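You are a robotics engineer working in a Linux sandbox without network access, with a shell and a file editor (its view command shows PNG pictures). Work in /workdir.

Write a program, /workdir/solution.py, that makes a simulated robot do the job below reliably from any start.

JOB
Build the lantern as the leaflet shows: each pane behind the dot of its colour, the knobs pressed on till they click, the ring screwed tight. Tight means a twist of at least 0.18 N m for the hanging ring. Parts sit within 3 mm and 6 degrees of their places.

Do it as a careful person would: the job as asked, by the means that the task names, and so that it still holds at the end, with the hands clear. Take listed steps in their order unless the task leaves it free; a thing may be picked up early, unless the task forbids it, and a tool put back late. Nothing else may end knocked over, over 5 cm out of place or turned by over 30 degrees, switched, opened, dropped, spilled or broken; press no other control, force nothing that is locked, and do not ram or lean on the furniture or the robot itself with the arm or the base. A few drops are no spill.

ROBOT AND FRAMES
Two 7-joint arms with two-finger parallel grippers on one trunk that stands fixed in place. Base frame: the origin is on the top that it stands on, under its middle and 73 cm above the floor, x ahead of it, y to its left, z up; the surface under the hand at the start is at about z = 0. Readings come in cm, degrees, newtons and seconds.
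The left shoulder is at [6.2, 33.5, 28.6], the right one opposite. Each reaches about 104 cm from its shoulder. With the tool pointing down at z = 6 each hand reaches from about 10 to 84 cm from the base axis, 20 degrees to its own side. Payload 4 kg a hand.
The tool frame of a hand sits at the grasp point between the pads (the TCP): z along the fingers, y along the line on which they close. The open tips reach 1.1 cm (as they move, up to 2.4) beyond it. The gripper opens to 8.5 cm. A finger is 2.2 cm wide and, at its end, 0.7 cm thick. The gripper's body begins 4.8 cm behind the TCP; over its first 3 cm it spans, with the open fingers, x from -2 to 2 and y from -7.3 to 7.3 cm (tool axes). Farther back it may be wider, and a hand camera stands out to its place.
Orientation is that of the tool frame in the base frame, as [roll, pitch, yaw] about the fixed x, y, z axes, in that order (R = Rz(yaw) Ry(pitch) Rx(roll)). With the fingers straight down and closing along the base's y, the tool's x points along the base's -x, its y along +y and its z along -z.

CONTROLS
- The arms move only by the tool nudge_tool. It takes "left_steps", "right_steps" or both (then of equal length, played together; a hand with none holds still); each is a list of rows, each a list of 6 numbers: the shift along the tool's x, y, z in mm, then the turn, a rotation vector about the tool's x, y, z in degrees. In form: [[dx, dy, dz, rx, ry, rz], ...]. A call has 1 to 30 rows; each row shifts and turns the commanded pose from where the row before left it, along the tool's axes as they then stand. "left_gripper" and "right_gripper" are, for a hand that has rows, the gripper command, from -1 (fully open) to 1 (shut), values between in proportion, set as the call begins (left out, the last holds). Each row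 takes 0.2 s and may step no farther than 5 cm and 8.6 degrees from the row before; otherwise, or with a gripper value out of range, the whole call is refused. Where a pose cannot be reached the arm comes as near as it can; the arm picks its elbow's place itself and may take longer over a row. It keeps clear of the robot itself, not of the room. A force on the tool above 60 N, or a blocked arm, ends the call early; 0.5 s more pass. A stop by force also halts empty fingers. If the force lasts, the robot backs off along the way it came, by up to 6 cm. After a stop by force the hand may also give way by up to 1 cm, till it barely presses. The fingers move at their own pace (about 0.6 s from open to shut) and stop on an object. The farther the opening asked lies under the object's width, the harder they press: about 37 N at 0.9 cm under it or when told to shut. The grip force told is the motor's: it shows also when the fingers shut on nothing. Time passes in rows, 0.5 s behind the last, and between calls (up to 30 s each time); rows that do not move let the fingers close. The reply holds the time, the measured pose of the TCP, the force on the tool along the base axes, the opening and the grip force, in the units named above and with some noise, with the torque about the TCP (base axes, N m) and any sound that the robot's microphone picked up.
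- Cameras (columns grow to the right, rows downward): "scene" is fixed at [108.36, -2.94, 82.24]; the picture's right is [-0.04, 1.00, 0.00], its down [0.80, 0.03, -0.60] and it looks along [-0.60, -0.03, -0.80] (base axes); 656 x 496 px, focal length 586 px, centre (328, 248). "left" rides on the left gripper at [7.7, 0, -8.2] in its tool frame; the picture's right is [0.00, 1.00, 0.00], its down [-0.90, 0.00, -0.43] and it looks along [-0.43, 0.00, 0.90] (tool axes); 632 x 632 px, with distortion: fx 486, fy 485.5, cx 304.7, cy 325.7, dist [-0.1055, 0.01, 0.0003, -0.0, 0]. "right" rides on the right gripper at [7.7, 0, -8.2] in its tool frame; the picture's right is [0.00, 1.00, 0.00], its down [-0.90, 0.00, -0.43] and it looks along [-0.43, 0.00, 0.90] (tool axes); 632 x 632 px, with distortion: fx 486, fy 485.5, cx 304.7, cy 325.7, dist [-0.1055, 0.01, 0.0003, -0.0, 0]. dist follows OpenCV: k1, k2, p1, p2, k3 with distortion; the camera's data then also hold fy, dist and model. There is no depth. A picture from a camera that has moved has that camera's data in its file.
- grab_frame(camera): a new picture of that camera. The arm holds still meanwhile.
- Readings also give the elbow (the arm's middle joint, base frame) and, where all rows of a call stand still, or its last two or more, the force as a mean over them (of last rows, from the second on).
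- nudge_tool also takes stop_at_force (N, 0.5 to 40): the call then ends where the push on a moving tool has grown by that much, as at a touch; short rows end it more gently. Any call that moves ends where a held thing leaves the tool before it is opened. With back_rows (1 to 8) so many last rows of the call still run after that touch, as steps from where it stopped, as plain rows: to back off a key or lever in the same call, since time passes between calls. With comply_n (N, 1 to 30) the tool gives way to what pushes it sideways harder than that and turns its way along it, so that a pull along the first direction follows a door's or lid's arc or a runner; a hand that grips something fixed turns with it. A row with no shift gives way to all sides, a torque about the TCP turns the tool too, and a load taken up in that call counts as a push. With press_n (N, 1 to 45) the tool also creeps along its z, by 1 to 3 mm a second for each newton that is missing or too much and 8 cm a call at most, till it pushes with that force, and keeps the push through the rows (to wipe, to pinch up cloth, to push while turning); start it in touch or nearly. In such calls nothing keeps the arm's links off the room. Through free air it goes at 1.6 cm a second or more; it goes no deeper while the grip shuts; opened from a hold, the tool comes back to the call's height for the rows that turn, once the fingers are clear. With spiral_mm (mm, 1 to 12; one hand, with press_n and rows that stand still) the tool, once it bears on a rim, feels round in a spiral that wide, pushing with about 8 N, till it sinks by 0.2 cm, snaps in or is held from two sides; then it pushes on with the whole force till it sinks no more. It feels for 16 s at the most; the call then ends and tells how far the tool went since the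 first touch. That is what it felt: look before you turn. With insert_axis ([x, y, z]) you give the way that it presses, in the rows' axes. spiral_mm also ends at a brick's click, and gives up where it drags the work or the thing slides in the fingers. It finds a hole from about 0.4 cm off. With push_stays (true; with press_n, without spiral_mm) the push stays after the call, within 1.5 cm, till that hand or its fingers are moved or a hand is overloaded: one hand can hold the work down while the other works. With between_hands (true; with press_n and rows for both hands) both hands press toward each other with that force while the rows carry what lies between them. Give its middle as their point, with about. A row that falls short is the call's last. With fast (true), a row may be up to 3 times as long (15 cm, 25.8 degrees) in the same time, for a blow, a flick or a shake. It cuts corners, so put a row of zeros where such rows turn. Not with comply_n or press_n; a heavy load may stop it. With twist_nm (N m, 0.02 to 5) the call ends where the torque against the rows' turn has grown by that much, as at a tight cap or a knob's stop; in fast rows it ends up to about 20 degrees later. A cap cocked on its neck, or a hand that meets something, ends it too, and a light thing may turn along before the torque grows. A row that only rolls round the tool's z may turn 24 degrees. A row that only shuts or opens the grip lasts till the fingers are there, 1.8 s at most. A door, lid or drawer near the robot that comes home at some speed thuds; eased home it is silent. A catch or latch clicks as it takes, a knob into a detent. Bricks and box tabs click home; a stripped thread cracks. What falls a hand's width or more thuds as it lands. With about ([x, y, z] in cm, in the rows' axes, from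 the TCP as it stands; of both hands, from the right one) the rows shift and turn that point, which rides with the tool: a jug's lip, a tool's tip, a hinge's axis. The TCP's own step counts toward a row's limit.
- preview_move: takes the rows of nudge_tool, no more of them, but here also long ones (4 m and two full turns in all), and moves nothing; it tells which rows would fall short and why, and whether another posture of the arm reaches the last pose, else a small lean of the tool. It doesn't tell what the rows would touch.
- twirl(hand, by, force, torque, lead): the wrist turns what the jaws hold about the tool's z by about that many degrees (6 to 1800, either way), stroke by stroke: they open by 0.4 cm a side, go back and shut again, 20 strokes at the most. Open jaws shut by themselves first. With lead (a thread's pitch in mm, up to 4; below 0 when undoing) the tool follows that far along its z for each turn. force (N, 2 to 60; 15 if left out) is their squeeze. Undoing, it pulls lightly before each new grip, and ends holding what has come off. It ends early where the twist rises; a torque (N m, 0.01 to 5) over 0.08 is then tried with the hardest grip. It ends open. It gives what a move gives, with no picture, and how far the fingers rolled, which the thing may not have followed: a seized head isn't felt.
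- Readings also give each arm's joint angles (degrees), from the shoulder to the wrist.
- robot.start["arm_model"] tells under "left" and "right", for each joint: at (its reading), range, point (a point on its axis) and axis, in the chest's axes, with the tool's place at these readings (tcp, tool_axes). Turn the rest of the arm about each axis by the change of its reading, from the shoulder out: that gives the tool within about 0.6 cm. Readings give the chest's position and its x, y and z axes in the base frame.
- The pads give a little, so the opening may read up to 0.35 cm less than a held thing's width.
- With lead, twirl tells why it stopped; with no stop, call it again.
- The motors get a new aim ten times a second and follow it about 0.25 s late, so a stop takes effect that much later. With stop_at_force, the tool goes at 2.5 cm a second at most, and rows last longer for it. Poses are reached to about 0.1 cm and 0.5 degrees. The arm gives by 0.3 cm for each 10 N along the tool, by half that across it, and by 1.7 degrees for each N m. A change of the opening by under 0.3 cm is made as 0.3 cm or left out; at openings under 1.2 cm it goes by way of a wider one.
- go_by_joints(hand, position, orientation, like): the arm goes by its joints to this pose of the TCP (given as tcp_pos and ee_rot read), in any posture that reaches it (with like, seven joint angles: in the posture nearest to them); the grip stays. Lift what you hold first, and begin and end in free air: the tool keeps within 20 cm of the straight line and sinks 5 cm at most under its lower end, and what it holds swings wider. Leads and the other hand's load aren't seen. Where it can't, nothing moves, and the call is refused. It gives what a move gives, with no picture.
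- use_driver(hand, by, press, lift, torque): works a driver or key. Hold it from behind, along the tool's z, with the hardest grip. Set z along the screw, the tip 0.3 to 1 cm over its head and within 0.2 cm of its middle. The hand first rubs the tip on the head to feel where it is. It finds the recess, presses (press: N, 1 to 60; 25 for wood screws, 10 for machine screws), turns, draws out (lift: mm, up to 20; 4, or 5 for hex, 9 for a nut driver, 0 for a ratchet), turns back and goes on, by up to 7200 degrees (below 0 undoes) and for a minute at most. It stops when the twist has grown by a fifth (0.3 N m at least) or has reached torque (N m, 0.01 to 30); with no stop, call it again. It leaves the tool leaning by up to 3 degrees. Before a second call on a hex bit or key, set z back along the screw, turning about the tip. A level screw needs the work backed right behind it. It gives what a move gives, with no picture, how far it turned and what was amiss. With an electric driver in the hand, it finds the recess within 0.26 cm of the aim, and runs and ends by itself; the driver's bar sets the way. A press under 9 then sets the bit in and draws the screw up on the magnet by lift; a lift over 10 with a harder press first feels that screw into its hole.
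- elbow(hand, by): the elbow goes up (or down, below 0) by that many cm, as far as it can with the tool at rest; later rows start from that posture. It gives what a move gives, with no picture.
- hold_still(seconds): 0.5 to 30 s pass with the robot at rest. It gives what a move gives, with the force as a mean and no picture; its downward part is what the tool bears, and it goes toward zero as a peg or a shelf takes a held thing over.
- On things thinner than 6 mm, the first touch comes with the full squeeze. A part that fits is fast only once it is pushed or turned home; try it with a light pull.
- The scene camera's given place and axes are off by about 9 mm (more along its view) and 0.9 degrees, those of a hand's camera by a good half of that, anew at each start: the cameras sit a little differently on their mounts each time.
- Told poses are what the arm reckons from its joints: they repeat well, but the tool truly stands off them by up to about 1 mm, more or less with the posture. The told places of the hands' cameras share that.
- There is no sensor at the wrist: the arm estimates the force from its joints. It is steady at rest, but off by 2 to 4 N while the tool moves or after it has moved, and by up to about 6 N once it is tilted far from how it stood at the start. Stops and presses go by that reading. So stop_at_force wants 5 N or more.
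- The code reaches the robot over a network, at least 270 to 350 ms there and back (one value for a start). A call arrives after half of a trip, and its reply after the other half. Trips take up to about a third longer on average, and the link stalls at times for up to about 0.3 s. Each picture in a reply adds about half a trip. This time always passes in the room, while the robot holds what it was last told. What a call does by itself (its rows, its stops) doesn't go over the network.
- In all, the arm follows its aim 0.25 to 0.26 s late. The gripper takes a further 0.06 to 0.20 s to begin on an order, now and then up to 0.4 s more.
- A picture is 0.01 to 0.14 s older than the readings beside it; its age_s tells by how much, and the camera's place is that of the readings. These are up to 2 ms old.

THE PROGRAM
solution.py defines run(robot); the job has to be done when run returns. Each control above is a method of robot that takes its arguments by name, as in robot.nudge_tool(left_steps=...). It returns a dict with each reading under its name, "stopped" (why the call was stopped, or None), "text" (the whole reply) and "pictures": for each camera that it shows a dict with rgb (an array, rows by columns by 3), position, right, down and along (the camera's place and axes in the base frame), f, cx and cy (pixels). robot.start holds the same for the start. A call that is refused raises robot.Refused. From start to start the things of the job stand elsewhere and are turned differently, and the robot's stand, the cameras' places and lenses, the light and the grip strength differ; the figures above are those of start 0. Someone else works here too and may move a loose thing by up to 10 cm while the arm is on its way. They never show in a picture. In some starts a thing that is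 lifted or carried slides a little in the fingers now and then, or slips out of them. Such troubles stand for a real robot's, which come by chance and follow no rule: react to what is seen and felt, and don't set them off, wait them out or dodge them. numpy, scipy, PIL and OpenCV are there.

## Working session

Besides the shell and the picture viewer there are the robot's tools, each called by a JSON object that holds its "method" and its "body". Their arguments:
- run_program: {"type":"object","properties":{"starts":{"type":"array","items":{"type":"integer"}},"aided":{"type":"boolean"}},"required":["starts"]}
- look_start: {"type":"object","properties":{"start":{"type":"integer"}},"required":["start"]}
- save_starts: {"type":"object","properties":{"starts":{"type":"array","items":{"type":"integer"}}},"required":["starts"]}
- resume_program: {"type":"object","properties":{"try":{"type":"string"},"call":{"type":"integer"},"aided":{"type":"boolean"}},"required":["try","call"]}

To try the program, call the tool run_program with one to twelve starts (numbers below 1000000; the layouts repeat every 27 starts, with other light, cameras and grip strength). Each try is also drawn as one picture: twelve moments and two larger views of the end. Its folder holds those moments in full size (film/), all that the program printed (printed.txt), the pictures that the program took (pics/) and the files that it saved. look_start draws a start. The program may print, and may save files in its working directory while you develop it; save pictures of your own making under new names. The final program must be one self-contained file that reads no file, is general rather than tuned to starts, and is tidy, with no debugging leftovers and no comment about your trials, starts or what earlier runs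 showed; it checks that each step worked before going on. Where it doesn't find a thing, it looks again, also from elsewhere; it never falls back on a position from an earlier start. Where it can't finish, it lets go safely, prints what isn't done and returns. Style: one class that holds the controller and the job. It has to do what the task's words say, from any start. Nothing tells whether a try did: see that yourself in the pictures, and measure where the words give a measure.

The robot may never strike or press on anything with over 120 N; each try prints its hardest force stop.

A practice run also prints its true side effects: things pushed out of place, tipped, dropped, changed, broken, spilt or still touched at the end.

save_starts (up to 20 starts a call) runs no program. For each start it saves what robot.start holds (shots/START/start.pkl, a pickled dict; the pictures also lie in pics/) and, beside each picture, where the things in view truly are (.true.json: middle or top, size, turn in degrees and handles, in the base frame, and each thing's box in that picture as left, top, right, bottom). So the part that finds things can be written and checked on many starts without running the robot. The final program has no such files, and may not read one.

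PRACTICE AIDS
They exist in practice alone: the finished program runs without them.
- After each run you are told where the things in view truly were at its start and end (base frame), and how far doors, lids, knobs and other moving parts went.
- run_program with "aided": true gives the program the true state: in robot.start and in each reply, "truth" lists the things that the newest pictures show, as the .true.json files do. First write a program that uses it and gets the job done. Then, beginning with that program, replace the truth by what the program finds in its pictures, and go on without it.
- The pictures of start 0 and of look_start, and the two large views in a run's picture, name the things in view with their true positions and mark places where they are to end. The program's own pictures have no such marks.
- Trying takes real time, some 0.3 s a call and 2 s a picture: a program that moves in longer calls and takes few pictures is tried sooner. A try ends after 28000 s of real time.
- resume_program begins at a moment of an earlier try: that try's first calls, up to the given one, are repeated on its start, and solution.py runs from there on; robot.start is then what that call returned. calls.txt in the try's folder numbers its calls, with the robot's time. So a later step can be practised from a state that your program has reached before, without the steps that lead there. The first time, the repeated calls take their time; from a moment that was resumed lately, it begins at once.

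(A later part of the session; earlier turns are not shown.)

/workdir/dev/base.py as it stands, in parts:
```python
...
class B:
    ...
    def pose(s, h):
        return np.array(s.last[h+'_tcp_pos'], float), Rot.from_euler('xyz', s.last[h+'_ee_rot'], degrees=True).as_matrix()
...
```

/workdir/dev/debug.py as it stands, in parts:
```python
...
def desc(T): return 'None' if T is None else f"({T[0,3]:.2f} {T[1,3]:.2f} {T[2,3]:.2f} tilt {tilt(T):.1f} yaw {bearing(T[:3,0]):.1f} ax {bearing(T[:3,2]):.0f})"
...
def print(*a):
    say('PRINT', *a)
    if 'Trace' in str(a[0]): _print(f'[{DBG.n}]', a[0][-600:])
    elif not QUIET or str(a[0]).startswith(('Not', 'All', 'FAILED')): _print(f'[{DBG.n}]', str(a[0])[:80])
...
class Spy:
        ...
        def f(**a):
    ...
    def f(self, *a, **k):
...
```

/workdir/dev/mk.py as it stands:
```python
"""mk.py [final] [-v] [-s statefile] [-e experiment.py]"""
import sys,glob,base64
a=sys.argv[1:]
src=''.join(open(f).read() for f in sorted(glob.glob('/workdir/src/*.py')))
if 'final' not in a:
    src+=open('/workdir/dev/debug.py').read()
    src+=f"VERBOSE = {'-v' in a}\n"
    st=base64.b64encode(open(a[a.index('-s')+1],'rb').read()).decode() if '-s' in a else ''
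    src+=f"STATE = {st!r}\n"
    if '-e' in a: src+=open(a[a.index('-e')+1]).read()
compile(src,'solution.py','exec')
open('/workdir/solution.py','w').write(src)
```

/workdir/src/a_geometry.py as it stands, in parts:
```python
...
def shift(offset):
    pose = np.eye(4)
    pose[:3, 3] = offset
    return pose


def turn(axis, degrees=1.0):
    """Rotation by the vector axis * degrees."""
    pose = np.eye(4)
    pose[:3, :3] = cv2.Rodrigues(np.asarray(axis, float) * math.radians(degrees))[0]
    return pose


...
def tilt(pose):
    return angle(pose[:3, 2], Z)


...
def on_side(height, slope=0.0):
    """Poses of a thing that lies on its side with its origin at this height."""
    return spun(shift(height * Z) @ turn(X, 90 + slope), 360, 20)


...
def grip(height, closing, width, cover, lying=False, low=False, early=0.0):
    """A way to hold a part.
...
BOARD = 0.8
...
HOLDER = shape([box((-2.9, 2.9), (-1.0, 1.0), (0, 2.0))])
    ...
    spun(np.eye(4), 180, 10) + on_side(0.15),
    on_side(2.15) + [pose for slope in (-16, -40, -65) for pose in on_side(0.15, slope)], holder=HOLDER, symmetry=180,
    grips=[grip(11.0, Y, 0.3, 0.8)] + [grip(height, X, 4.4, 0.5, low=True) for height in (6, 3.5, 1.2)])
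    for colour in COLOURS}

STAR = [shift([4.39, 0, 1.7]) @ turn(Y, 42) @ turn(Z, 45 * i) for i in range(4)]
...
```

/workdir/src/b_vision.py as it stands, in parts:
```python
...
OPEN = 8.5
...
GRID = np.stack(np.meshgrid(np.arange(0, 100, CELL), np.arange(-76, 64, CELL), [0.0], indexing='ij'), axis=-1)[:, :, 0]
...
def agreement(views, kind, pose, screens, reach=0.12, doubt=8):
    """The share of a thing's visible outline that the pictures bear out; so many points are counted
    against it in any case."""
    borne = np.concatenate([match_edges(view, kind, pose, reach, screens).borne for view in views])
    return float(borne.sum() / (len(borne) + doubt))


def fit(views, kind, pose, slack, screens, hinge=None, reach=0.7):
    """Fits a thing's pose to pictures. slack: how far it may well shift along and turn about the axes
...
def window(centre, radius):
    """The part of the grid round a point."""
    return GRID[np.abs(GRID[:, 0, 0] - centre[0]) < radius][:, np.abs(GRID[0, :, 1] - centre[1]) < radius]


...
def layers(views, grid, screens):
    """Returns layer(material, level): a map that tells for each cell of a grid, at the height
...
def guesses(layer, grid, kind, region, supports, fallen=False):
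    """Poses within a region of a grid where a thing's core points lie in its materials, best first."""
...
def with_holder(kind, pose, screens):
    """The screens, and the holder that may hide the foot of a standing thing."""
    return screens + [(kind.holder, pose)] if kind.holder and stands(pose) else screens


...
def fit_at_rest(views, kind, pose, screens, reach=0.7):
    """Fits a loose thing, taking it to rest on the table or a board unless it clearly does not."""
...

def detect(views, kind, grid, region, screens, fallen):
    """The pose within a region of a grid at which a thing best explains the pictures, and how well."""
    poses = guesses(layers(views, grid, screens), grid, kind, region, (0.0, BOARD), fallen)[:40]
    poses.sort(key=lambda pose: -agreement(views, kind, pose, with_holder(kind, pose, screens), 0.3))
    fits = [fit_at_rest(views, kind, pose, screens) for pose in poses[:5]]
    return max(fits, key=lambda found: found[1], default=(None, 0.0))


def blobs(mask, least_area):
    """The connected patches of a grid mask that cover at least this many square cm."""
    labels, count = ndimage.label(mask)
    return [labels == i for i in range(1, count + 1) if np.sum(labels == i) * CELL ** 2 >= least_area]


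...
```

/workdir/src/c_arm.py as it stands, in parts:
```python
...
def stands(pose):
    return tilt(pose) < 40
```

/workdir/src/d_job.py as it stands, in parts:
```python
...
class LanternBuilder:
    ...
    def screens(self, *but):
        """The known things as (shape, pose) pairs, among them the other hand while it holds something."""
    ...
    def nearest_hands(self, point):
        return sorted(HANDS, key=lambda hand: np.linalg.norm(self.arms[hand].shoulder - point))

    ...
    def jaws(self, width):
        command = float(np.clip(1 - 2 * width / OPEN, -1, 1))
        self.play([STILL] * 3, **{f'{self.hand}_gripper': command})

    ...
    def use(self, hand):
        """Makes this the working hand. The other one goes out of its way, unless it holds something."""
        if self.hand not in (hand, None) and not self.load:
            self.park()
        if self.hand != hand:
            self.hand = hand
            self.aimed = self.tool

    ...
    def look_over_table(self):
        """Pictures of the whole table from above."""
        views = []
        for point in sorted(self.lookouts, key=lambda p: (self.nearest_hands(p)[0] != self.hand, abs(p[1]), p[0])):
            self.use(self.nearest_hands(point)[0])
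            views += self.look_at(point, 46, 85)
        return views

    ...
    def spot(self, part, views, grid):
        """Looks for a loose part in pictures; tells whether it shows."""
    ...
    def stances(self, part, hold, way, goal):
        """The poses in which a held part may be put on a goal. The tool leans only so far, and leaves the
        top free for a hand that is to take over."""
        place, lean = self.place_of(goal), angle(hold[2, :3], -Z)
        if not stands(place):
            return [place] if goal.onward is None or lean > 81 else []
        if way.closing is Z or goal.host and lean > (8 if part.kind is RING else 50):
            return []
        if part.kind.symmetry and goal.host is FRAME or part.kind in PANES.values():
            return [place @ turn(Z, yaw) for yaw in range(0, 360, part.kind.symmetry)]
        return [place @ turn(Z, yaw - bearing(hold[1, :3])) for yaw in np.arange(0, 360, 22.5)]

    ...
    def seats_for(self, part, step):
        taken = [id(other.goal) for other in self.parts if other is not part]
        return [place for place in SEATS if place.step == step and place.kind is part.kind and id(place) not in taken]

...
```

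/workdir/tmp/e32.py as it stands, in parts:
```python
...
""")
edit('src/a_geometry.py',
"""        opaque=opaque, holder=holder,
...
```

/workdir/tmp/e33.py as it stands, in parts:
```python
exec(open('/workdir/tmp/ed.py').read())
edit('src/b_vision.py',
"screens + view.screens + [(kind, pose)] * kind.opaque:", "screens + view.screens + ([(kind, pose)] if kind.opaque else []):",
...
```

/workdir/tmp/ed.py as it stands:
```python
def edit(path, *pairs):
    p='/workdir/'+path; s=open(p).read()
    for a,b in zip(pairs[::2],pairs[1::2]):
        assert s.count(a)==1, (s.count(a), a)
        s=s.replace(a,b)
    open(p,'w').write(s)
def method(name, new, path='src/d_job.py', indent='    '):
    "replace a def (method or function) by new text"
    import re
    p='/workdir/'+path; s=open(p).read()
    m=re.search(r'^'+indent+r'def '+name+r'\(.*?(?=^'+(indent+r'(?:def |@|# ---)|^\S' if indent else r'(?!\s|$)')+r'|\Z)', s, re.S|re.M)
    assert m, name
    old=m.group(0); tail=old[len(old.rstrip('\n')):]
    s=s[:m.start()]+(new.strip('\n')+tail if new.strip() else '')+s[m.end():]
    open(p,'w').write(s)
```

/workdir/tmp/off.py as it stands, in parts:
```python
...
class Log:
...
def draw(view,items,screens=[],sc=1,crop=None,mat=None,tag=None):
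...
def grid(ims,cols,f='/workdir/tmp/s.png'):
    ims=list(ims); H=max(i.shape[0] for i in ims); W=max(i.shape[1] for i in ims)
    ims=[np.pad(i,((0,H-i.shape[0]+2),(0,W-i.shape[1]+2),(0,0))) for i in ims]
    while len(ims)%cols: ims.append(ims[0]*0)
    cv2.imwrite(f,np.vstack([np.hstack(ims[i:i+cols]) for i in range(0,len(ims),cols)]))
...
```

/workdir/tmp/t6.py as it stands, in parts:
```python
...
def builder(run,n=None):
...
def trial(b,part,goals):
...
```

```bash
cd /workdir; cat > tmp/t8.py <<'EOF'
exec(open('/workdir/tmp/t6.py').read().split("if __name__")[0])
ims=[]
for run,n in [a.split(':') for a in sys.argv[1:]]:
    n=int(n); L=Log(run); ids=[i for i,f in enumerate(L.fits) if f['n']==n and 'pane' in f['kind']]; f=L.fit(ids[0])
    ns=sorted(int(x.split('_')[-1][:-2]) for x in glob.glob(L.dir+'/**/state_*',recursive=True)); b=builder(run,max(k for k in ns if k<=n))
    part=[p for p in b.parts if p.kind is f.kind and not p.seat and not any(k is p.kind and np.allclose(q,p.pose) for k,q in f.screens)][0]
    part.tries=1; t=time.time()
    grid_=GRID if len(f.views)>3 else window(part.pose[:3,3],20)
    ok=b.spot(part,f.views,grid_); q=agreement(f.views,part.kind,part.pose,with_holder(part.kind,part.pose,b.screens(part)))
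    print(run,n,len(f.views),'views',ok,desc(part.pose),'q %.2f'%q,'%.1fs'%(time.time()-t))
    for v in f.views[:3]: ims.append(draw(v,[(part.kind,part.pose)],b.screens(part),sc=220,crop='auto',tag=f'{run[-2:]}:{n}'))
    ims+=[ims[-1]*0]*(-len(ims)%3)
grid(ims,6)
EOF
timeout 580 python3 tmp/t8.py 019_start54:293 019_start54:712 019_start59:177 019_start60:392 019_start60:559 019_start64:228 019_start64:389 019_start65:310 019_start65:414 019_start65:488 019_start68:350 019_start72:379 019_start80:451 019_start80:663
```

```text
019_start54 293 3 views True [ 66.24 -28.29   2.64] tilt 31.9 yaw 134.2 ax 53 q 0.81 0.6s
019_start54 712 3 views False [ 66.14 -28.76   0.3 ] tilt 26.0 yaw 139.0 ax 57 q 0.01 0.6s
019_start59 177 3 views True [ 34.71 -34.57   0.53] tilt 31.5 yaw 88.9 ax -1 q 0.74 0.6s
019_start60 392 3 views True [ 64.72 -19.57   1.35] tilt 29.8 yaw 135.7 ax 45 q 0.78 0.7s
019_start60 559 3 views True [ 64.81 -19.6    1.22] tilt 30.8 yaw 134.0 ax 44 q 0.67 0.7s
019_start64 228 3 views False [ 64.46 -34.73  12.89] tilt 0.1 yaw 135.1 ax -90 q 0.00 0.6s
019_start64 389 3 views False [ 65.9  -28.07   0.56] tilt 1.0 yaw 134.9 ax 22 q 0.05 0.6s
019_start65 310 3 views False [ 59.71 -21.79   8.87] tilt 0.0 yaw 135.5 ax 62 q 0.00 0.8s
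019_start65 414 3 views True [ 64.53 -33.9   -0.  ] tilt 0.0 yaw 95.3 ax -94 q 0.54 0.9s
019_start65 488 3 views True [ 64.83 -27.46   2.99] tilt 34.6 yaw 121.5 ax 32 q 0.82 0.6s
019_start68 350 3 views True [ 66.72 -27.97   3.1 ] tilt 72.3 yaw -43.6 ax -134 q 0.95 0.6s
019_start72 379 3 views True [ 64.41 -18.89   1.08] tilt 29.1 yaw 131.8 ax 42 q 0.83 0.6s
019_start80 451 3 views False [ 66.8  -11.3    8.37] tilt 0.1 yaw 138.7 ax 49 q 0.00 0.6s
019_start80 663 3 views True [ 64.8  -34.3    0.89] tilt 31.2 yaw 139.6 ax 48 q 0.71 0.8s
```

View /workdir/tmp/s.png

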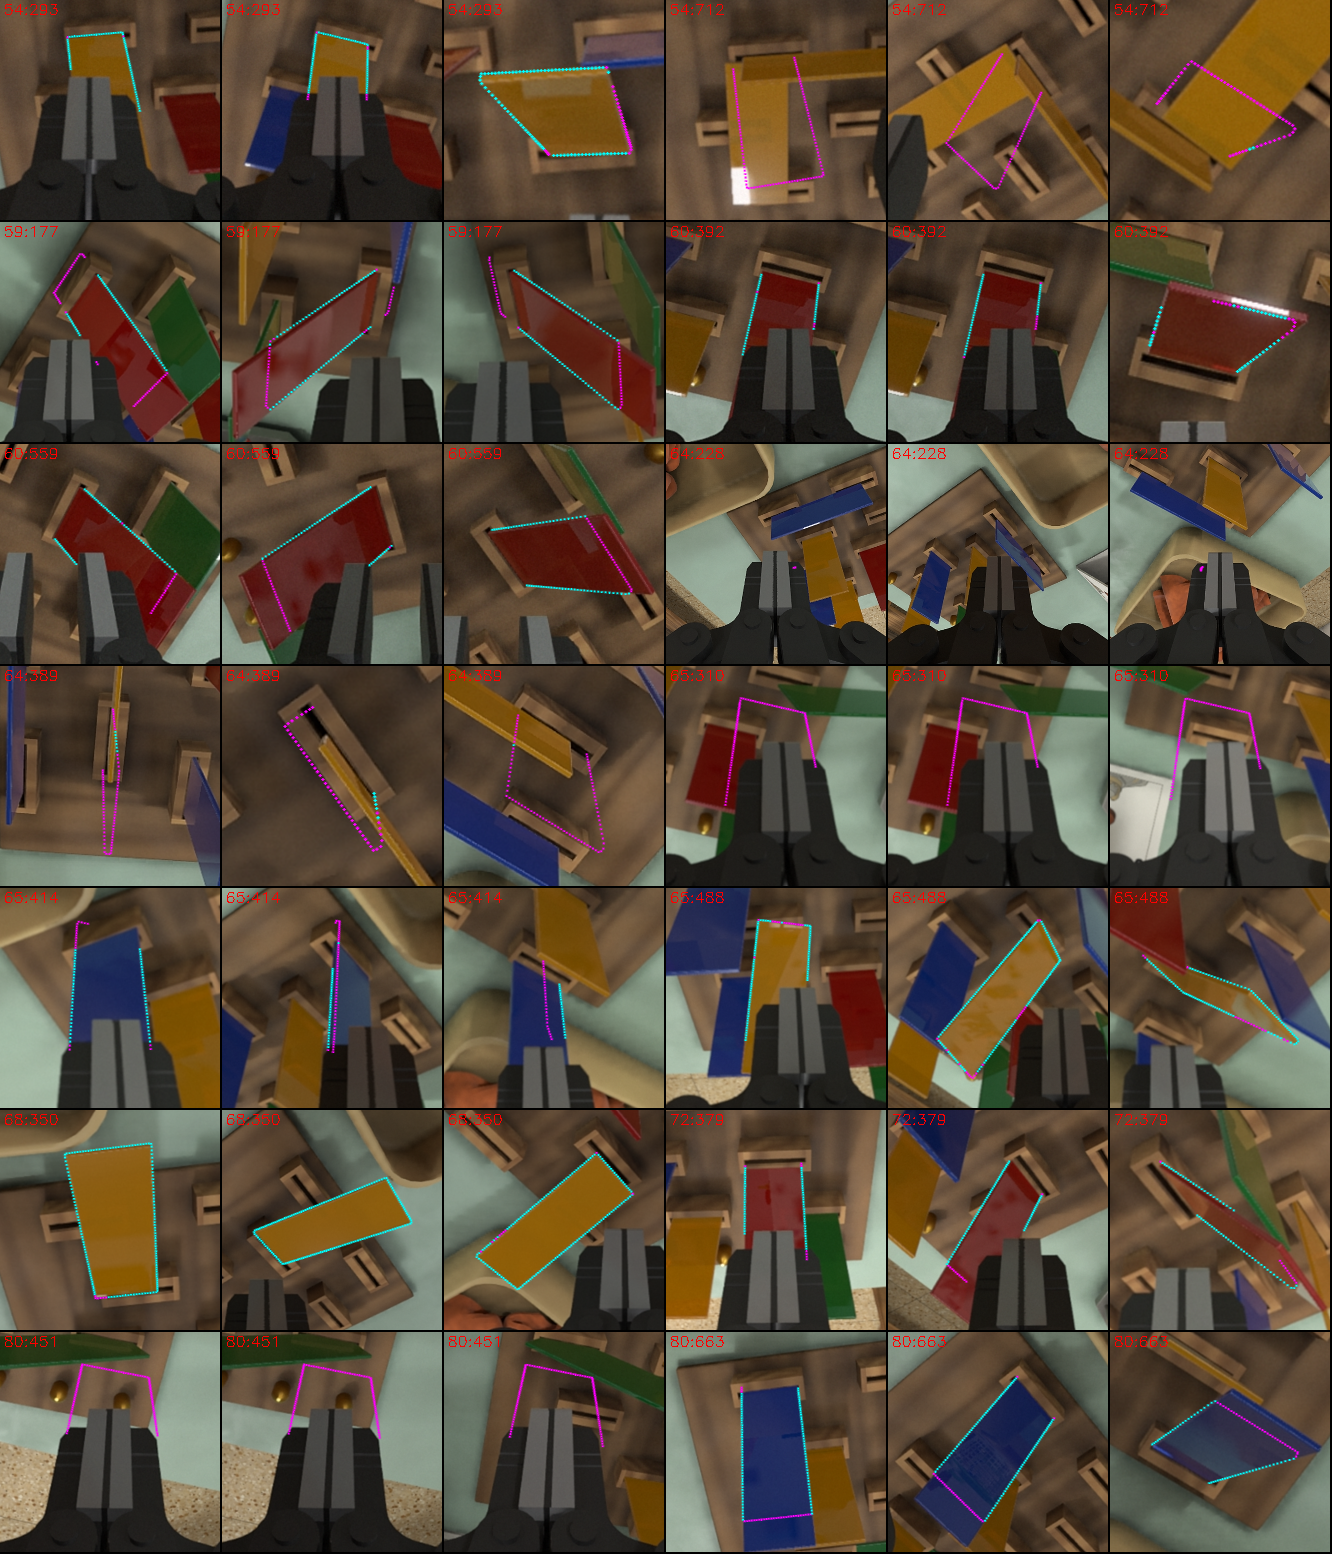

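```bash
cd /workdir; cat > tmp/e34.py <<'EOF'
exec(open('/workdir/tmp/ed.py').read())
edit('src/b_vision.py',
"if kind.holder and stands(pose) else screens", "if kind.holder and tilt(pose) < 12 else screens")
method('detect', '''
def detect(views, kind, grid, region, screens, fallen):
    """The pose within a region of a grid at which a thing best explains the pictures, and how well. One
    that may have fallen is also looked for aslant and on top of the holders."""
    supports = (0.0, BOARD, BOARD + 2) if fallen else (0.0, BOARD)
    poses = guesses(layers(views, grid, screens), grid, kind, region, supports, fallen)[:60]
    poses.sort(key=lambda pose: -agreement(views, kind, pose, with_holder(kind, pose, screens), 0.3))
    fits = [fit_at_rest(views, kind, pose, screens) for pose in poses[:5]]
    if fits and fallen and kind.falls:
        best = max(fits, key=lambda found: found[1])[0]
        fits += [fit_at_rest(views, kind, best @ shift(slide * Z), screens) for slide in (-2.4, -1.2, 1.2, 2.4)]
    return max(fits, key=lambda found: found[1], default=(None, 0.0))
''', 'src/b_vision.py', '')
edit('src/a_geometry.py',
"    on_side(2.15) + [pose for slope in (-16, -40, -65) for pose in on_side(0.15, slope)], holder=HOLDER, symmetry=180,",
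"    [pose for slope in (-16, -38, -60) for pose in on_side(0.15, slope)]\n    + [pose @ turn(Z, 90) for slope in (0, -12) for pose in on_side(2.2, slope)], holder=HOLDER, symmetry=180,")
edit('src/d_job.py',
"""            self.use(self.nearest_hands(point)[0])
            if self.spot(""", """            self.use(self.nearest_hands(point)[0])
            self.jaws(OPEN)
            if self.spot(""")
EOF
python3 tmp/e34.py; timeout 580 python3 tmp/t8.py 019_start54:293 019_start54:712 019_start59:177 019_start60:392 019_start60:559 019_start64:228 019_start64:389 019_start65:310 019_start65:414 019_start65:488 019_start68:350 019_start72:379 019_start80:451 019_start80:663
```

```text
019_start54 293 3 views True [ 66.23 -28.3    2.69] tilt 32.0 yaw 134.1 ax 53 q 0.85 1.1s
019_start54 712 3 views True [ 58.95 -20.79   5.12] tilt 90.2 yaw -44.1 ax -45 q 0.84 1.1s
019_start59 177 3 views False [ 35.42 -34.75  12.42] tilt 0.0 yaw 90.7 ax 180 q 0.00 0.9s
019_start60 392 3 views True [ 64.9  -19.62   2.59] tilt 22.9 yaw -23.0 ax 45 q 0.56 1.2s
019_start60 559 3 views True [ 65.38 -19.04   2.65] tilt 31.0 yaw 135.2 ax 44 q 0.95 1.1s
019_start64 228 3 views True [ 56.49 -26.55   5.11] tilt 89.9 yaw 84.4 ax -45 q 0.96 1.0s
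019_start64 389 3 views True [ 58.26 -20.11   5.21] tilt 89.9 yaw -137.3 ax -45 q 0.88 1.0s
019_start65 310 3 views True [ 58.9  -20.74   6.28] tilt 110.7 yaw 135.2 ax 136 q 0.97 1.0s
019_start65 414 3 views True [ 64.38 -33.98   0.8 ] tilt 0.0 yaw 100.6 ax -42 q 0.62 1.2s
019_start65 488 3 views True [ 64.83 -27.47   3.  ] tilt 34.6 yaw 121.5 ax 32 q 0.82 1.0s
019_start68 350 3 views True [ 66.72 -27.97   3.1 ] tilt 72.3 yaw -43.6 ax -134 q 0.95 1.1s
019_start72 379 3 views True [ 65.21 -18.19   2.97] tilt 29.0 yaw 131.9 ax 42 q 0.94 1.0s
019_start80 451 3 views True [ 65.73 -10.39   2.52] tilt 55.6 yaw 139.5 ax -41 q 0.96 1.1s
019_start80 663 3 views True [ 65.49 -33.55   2.63] tilt 31.1 yaw 139.8 ax 48 q 0.98 1.2s
```

```bash
cd /workdir; python3 - <<'EOF'
exec(open('/workdir/tmp/ed.py').read())
edit('src/b_vision.py', "for pose in poses[:5]]", "for pose in poses[:14 if fallen else 5]]")
edit('tmp/t8.py', "    for v in f.views[:3]:", "    if ok: trial(b,part,b.seats_for(part,5))\n    for v in f.views[:0]:", "    ims+=[ims[-1]*0]*(-len(ims)%3)\ngrid(ims,6)\n", "")
EOF
timeout 580 python3 tmp/t8.py 019_start54:293 019_start54:712 019_start59:177 019_start60:392 019_start60:559 019_start64:228 019_start64:389 019_start65:310 019_start65:414 019_start65:488 019_start68:350 019_start72:379 019_start80:451 019_start80:663 019_start54:423 019_start54:533 019_start58:217 019_start58:456 019_start62:220 019_start65:668 019_start72:523 019_start72:631 | sed -E 's/ +/ /g' | cut -c1-170
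```

```text
019_start54 293 3 views True [ 66.23 -28.3 2.69] tilt 32.0 yaw 134.1 ax 53 q 0.85 1.4s
yellow pane [ 66.23 -28.3 2.69] tilt 32.0 yaw 134.1 ax 53 FAIL 1.2s
019_start54 712 3 views True [ 67.4 -29.26 5.08] tilt 89.7 yaw -72.3 ax 135 q 0.85 1.4s
yellow pane [ 58.93 -20.76 5.13] tilt 90.3 yaw -72.3 ax -45 cost 3.30 (place 1.23) right h 11.0 w 0.3 aside -0.00 lean 46->45 to seat 1.1s
019_start59 177 3 views True [ 36.01 -34.62 2.61] tilt 31.2 yaw 89.2 ax -0 q 0.92 1.3s
red pane [ 36.01 -34.62 2.61] tilt 31.2 yaw 89.2 ax -0 FAIL 2.4s
019_start60 392 3 views True [ 65.24 -15.19 1.4 ] tilt 29.6 yaw 46.1 ax -79 q 0.60 1.7s
red pane [ 65.24 -15.19 1.4 ] tilt 29.6 yaw 46.1 ax -79 cost 1.46 (place 0.71) right h 11.0 w 0.3 aside -0.00 lean 30->0 to seat 0.2s
019_start60 559 3 views True [ 65.38 -19.04 2.65] tilt 31.0 yaw 135.2 ax 44 q 0.95 1.5s
red pane [ 65.38 -19.04 2.65] tilt 31.0 yaw 135.2 ax 44 SHOVE -30 right cost 2.02 [ 62.66 -15.83 5.22] tilt 140.0 yaw 60.0 ax 60 1.8s
 red pane [ 70.14 -21.79 2.65] tilt 31.0 yaw 135.2 ax 44 FAIL 0.6s
019_start64 228 3 views True [ 56.49 -26.55 5.11] tilt 89.9 yaw 84.4 ax -45 q 0.96 1.4s
blue pane [ 64.92 -35.09 5.14] tilt 90.1 yaw 84.4 ax 135 cost 3.37 (place 1.36) right h 11.0 w 0.3 aside -0.00 lean 45->45 to seat 1.3s
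019_start64 389 3 views True [ 58.26 -20.11 5.21] tilt 89.9 yaw -137.3 ax -45 q 0.88 1.4s
yellow pane [ 66.79 -28.55 5.22] tilt 90.1 yaw -137.3 ax 135 cost 3.66 (place 1.58) right h 11.0 w 0.3 aside 0.00 lean 45->45 to seat 1.4s
019_start65 310 3 views True [ 58.91 -20.74 6.27] tilt 110.6 yaw 135.2 ax 136 q 0.97 1.4s
green pane [ 50.77 -12.99 2.05] tilt 69.4 yaw 135.2 ax -44 cost 3.19 (place 2.54) right h 11.0 w 0.3 aside 0.00 lean 15->86 to air [47. 6. 24.] 4.6s
 onward left [47. 15.2 32.09] tilt 132.3 yaw 0.0 ax -90 strain 0.00 gaps 0.04 -0.31 seat cost 0.71 giver [45.39 14.11 31.11] tilt 94.0 yaw 82.5 ax -4
019_start65 414 3 views True [ 63.31 -34.53 2.97] tilt 0.1 yaw -45.7 ax -11 q 0.91 1.7s
blue pane [ 63.31 -34.53 2.97] tilt 0.1 yaw -45.7 ax -11 cost 0.71 (place 0.71) right h 11.0 w 0.3 aside 0.00 lean 0->0 to seat 0.1s
019_start65 488 3 views True [ 64.83 -27.47 3. ] tilt 34.6 yaw 121.5 ax 32 q 0.82 1.5s
yellow pane [ 64.83 -27.47 3. ] tilt 34.6 yaw 121.5 ax 32 FAIL 0.6s
019_start68 350 3 views True [ 66.72 -27.97 3.1 ] tilt 72.3 yaw -43.6 ax -134 q 0.95 1.5s
yellow pane [ 58.78 -36.2 6.75] tilt 107.7 yaw -43.6 ax 46 cost 2.00 (place 1.47) right h 6 w 4.4 aside 0.00 lean 0->60 to air [ 47. -22. 15.] 1.5s
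 onward left [ 47. -12.8 23.09] tilt 132.3 yaw 0.0 ax -90 strain 0.00 gaps 2.98 2.63 seat cost 0.71 giver [ 47.04 -19.16 19.48] tilt 120.0 yaw -90.0 ax 91
019_start72 379 3 views True [ 65.21 -18.19 2.97] tilt 29.0 yaw 131.9 ax 42 q 0.94 1.4s
red pane [ 65.21 -18.19 2.97] tilt 29.0 yaw 131.9 ax 42 cost 3.45 (place 1.10) left h 11.0 w 0.3 aside -0.75 lean 41->30 to seat 1.2s
019_start80 451 3 views True [ 65.73 -10.39 2.52] tilt 55.6 yaw 139.5 ax -41 q 0.96 1.5s
green pane [ 73.2 -16.9 9.29] tilt 124.4 yaw 139.5 ax 139 cost 4.64 (place 2.29) right h 11.0 w 0.3 aside 0.00 lean 39->87 to air [59. -8. 15.] 2.8s
 onward left [59. 1.2 23.09] tilt 132.3 yaw 0.0 ax -90 strain 0.00 gaps 0.05 -0.22 seat cost 0.72 giver [56.84 0.13 22.1 ] tilt 92.8 yaw 84.1 ax -3
019_start80 663 3 views True [ 65.49 -33.55 2.63] tilt 31.1 yaw 139.8 ax 48 q 0.98 1.8s
blue pane [ 65.49 -33.55 2.63] tilt 31.1 yaw 139.8 ax 48 FAIL 1.0s
019_start54 423 3 views True [76.92 -2.58 0.89] tilt 90.0 yaw -38.8 ax -129 q 0.97 2.2s
green pane [ 69.4 -11.94 0.89] tilt 90.0 yaw -38.8 ax 51 cost 3.99 (place 1.10) right h 1.2 w 4.4 aside 0.55 lean 0->42 to air [ 47. -22. 15.] 1.2s
 onward left [ 47. -12.8 23.09] tilt 132.3 yaw 0.0 ax -90 strain 0.00 gaps 3.00 3.00 seat cost 0.71 giver [ 47. -23.05 16.57] tilt 137.7 yaw 90.0 ax 90
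019_start54 533 3 views True [ 66.59 -28.17 3.08] tilt 90.2 yaw 135.3 ax 45 q 0.75 1.8s
yellow pane [ 75.04 -19.64 3.04] tilt 89.8 yaw 135.3 ax -135 cost 2.78 (place 1.10) right h 3.5 w 4.4 aside 0.00 lean 0->42 to air [ 47. -22. 15.] 1.4s
 onward left [ 47. -12.8 23.09] tilt 132.3 yaw 0.0 ax -90 strain 0.00 gaps 3.00 3.00 seat cost 0.71 giver [ 46.97 -20.91 18.46] tilt 137.9 yaw -90.0 ax 89
019_start58 217 3 views True [ 35.1 -34.8 3.17] tilt 104.3 yaw -92.2 ax 178 q 0.92 1.8s
red pane [ 23.48 -34.35 0.2 ] tilt 75.7 yaw -92.2 ax -2 cost 2.38 (place 1.39) left h 6 w 4.4 aside 0.00 lean 180->57 to air [59. 8. 15.] 2.7s
 onward right [59. -1.2 23.09] tilt 132.3 yaw 0.0 ax 90 strain 0.00 gaps 3.00 2.75 seat cost 0.71 giver [59. 5.11 19.57] tilt 123.4 yaw -90.0 ax -90
019_start58 456 3 views True [23.51 31.04 0.09] tilt 90.0 yaw 27.1 ax -63 q 0.96 2.1s
red pane [28.98 20.35 0.09] tilt 90.0 yaw 27.1 ax 117 cost 1.85 (place 1.35) right h 6 w 4.4 aside 0.00 lean 0->42 to air [63. 7. 6.] 1.9s
 onward left [58.4 15.04 14.09] tilt 132.3 yaw 30.0 ax -60 strain 0.00 gaps 3.00 3.00 seat cost 1.07 giver [61.55 9.59 11.17] tilt 137.7 yaw -60.0 ax 120
019_start62 220 3 views True [ 22.42 -34.66 0.95] tilt 90.0 yaw 90.1 ax 0 q 0.95 1.7s
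red pane [ 34.42 -34.65 0.95] tilt 90.0 yaw 90.1 ax -180 cost 2.61 (place 1.04) left h 1.2 w 4.4 aside 0.00 lean 180->42 to air [55. 7. 6.] 1.5s
 onward right [59.6 -1.04 14.09] tilt 132.3 yaw 30.0 ax 120 strain 0.00 gaps 3.00 3.00 seat cost 0.71 giver [54.68 7.48 7.94] tilt 137.7 yaw -60.0 ax -60
019_start65 668 3 views True [ 71.13 -25.88 4.97] tilt 105.8 yaw -67.9 ax -160 q 0.96 1.6s
yellow pane [ 60.3 -29.88 1.7 ] tilt 74.2 yaw -67.9 ax 20 FAIL 3.8s
019_start72 523 3 views True [ 82.36 -15.51 3.87] tilt 104.5 yaw -18.8 ax -109 q 0.95 1.8s
blue pane [ 78.57 -26.49 0.87] tilt 75.5 yaw -18.8 ax 71 cost 6.69 (place 1.42) right h 1.2 w 4.4 aside -0.68 lean 30->58 to air [59. 6. 15.] 1.9s
 onward left [59. 15.2 23.09] tilt 132.3 yaw 0.0 ax -90 strain 0.00 gaps 3.00 3.00 seat cost 0.71 giver [58.97 5.49 17. ] tilt 122.2 yaw 90.8 ax 89
019_start72 631 3 views True [ 72.26 -10.25 2.43] tilt 98.4 yaw 93.7 ax 6 q 0.90 1.6s
green pane [84.06 -8.95 0.67] tilt 81.6 yaw 93.7 ax -174 FAIL 1.4s
```

```bash
cd /workdir; python3 - <<'EOF'
exec(open('/workdir/tmp/ed.py').read())
edit('src/a_geometry.py', "for height in (6, 3.5, 1.2)])\n", "for height in (6, 3.5, 1.2)]\n    + [grip(1.0, Y, 0.3, 0.8, lying=True), grip(10.9, X, 4.4, 0.8, early=1.2)])\n")
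edit('src/d_job.py', "return [place] if goal.onward is None or lean > 81 else []", "return [place] if goal.onward is None or lean > 81 and way.height < 0.6 * part.kind.top[2] + 0.3 else []")
EOF
sed -n '/def stances/,/def placing/p' src/d_job.py
timeout 580 python3 tmp/t8.py 019_start54:293 019_start59:177 019_start60:559 019_start65:310 019_start65:488 019_start80:451 019_start80:663 019_start65:668  019_start72:631 | sed -E 's/ +/ /g' | cut -c1-170
```

```text
    def stances(self, part, hold, way, goal):
        """The poses in which a held part may be put on a goal. The tool leans only so far, and leaves the
        top free for a hand that is to take over."""
        place, lean = self.place_of(goal), angle(hold[2, :3], -Z)
        if not stands(place):
            return [place] if goal.onward is None or lean > 81 and way.height < 0.6 * part.kind.top[2] + 0.3 else []
        if way.closing is Z or goal.host and lean > (8 if part.kind is RING else 50):
            return []
        if part.kind.symmetry and goal.host is FRAME or part.kind in PANES.values():
            return [place @ turn(Z, yaw) for yaw in range(0, 360, part.kind.symmetry)]
        return [place @ turn(Z, yaw - bearing(hold[1, :3])) for yaw in np.arange(0, 360, 22.5)]

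    def placing(self, arm, part, hold, way, goals):
019_start54 293 3 views True [ 66.23 -28.3 2.69] tilt 32.0 yaw 134.1 ax 53 q 0.85 1.4s
yellow pane [ 66.23 -28.3 2.69] tilt 32.0 yaw 134.1 ax 53 FAIL 1.8s
019_start59 177 3 views True [ 36.01 -34.62 2.61] tilt 31.2 yaw 89.2 ax -0 q 0.92 1.4s
red pane [ 36.01 -34.62 2.61] tilt 31.2 yaw 89.2 ax -0 FAIL 2.8s
019_start60 559 3 views True [ 65.38 -19.04 2.65] tilt 31.0 yaw 135.2 ax 44 q 0.95 1.5s
red pane [ 65.38 -19.04 2.65] tilt 31.0 yaw 135.2 ax 44 SHOVE -30 right cost 2.02 [ 62.66 -15.83 5.22] tilt 140.0 yaw 60.0 ax 60 2.4s
 red pane [ 70.14 -21.79 2.65] tilt 31.0 yaw 135.2 ax 44 FAIL 1.4s
019_start65 310 3 views True [ 58.91 -20.74 6.27] tilt 110.6 yaw 135.2 ax 136 q 0.97 1.5s
green pane [ 50.77 -12.99 2.05] tilt 69.4 yaw 135.2 ax -44 cost 5.54 (place 2.89) right h 1.0 w 0.3 aside -0.00 lean 26->94 to air [47. 6. 24.] 3.7s
 onward left [47. 15.2 32.09] tilt 132.3 yaw 0.0 ax -90 strain 0.00 gaps 3.00 3.00 seat cost 0.71 giver [45.39 6.49 24.16] tilt 86.0 yaw -82.5 ax 4
019_start65 488 3 views True [ 64.83 -27.47 3. ] tilt 34.6 yaw 121.5 ax 32 q 0.82 1.5s
yellow pane [ 64.83 -27.47 3. ] tilt 34.6 yaw 121.5 ax 32 cost 6.93 (place 1.67) right h 10.9 w 4.4 aside 0.40 lean 5->30 to seat 0.6s
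019_start80 451 3 views True [ 65.73 -10.39 2.52] tilt 55.6 yaw 139.5 ax -41 q 0.96 1.5s
green pane [ 73.2 -16.9 9.29] tilt 124.4 yaw 139.5 ax 139 cost 7.14 (place 2.79) right h 1.0 w 0.3 aside -0.00 lean 30->93 to air [59. 6. 24.] 2.5s
 onward left [59. 15.2 32.09] tilt 132.3 yaw 0.0 ax -90 strain 0.00 gaps 3.00 3.00 seat cost 0.72 giver [56.84 6.47 24.17] tilt 87.2 yaw 95.9 ax 3
019_start80 663 3 views True [ 65.49 -33.55 2.63] tilt 31.1 yaw 139.8 ax 48 q 0.98 1.7s
blue pane [ 65.49 -33.55 2.63] tilt 31.1 yaw 139.8 ax 48 FAIL 1.5s
019_start65 668 3 views True [ 71.13 -25.88 4.97] tilt 105.8 yaw -67.9 ax -160 q 0.96 1.5s
yellow pane [ 60.3 -29.88 1.7 ] tilt 74.2 yaw -67.9 ax 20 FAIL 4.9s
019_start72 631 3 views True [ 72.26 -10.25 2.43] tilt 98.4 yaw 93.7 ax 6 q 0.90 1.7s
green pane [84.06 -8.95 0.67] tilt 81.6 yaw 93.7 ax -174 cost 4.27 (place 0.18) right h 10.9 w 4.4 aside 0.00 lean 136->30 to lie 2.1s
 green pane [58.45 6.44 0.95] tilt 90.0 yaw -143.7 ax -54 cost 1.62 (place 1.10) right h 6 w 4.4 aside 0.00 lean 180->42 to air [ 47. -22. 15.] 1.2s
 onward left [ 47. -12.8 23.09] tilt 132.3 yaw 0.0 ax -90 strain 0.00 gaps 3.00 3.00 seat cost 0.71 giver [ 47. -19.09 20.17] tilt 137.7 yaw -90.0 ax 90
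```

```bash
cd /workdir; python3 - <<'EOF'
exec(open('/workdir/tmp/ed.py').read())
edit('src/d_job.py', "            return [place] if goal.onward is None or lean > 81 and way.height < 0.6 * part.kind.top[2] + 0.3 else []", "            top_free = lean > 81 and way.height < part.kind.grips[0].height - 0.3\n            return [place] if goal.onward is None or top_free else []")
EOF
timeout 550 python3 tmp/mock.py 020_start8 2>&1 | tail -3; python3 dev/mk.py -v -e dev/x5.py
```

```text
smoke hood True 433 943
ring True 526 1196
All parts are fitted.
```

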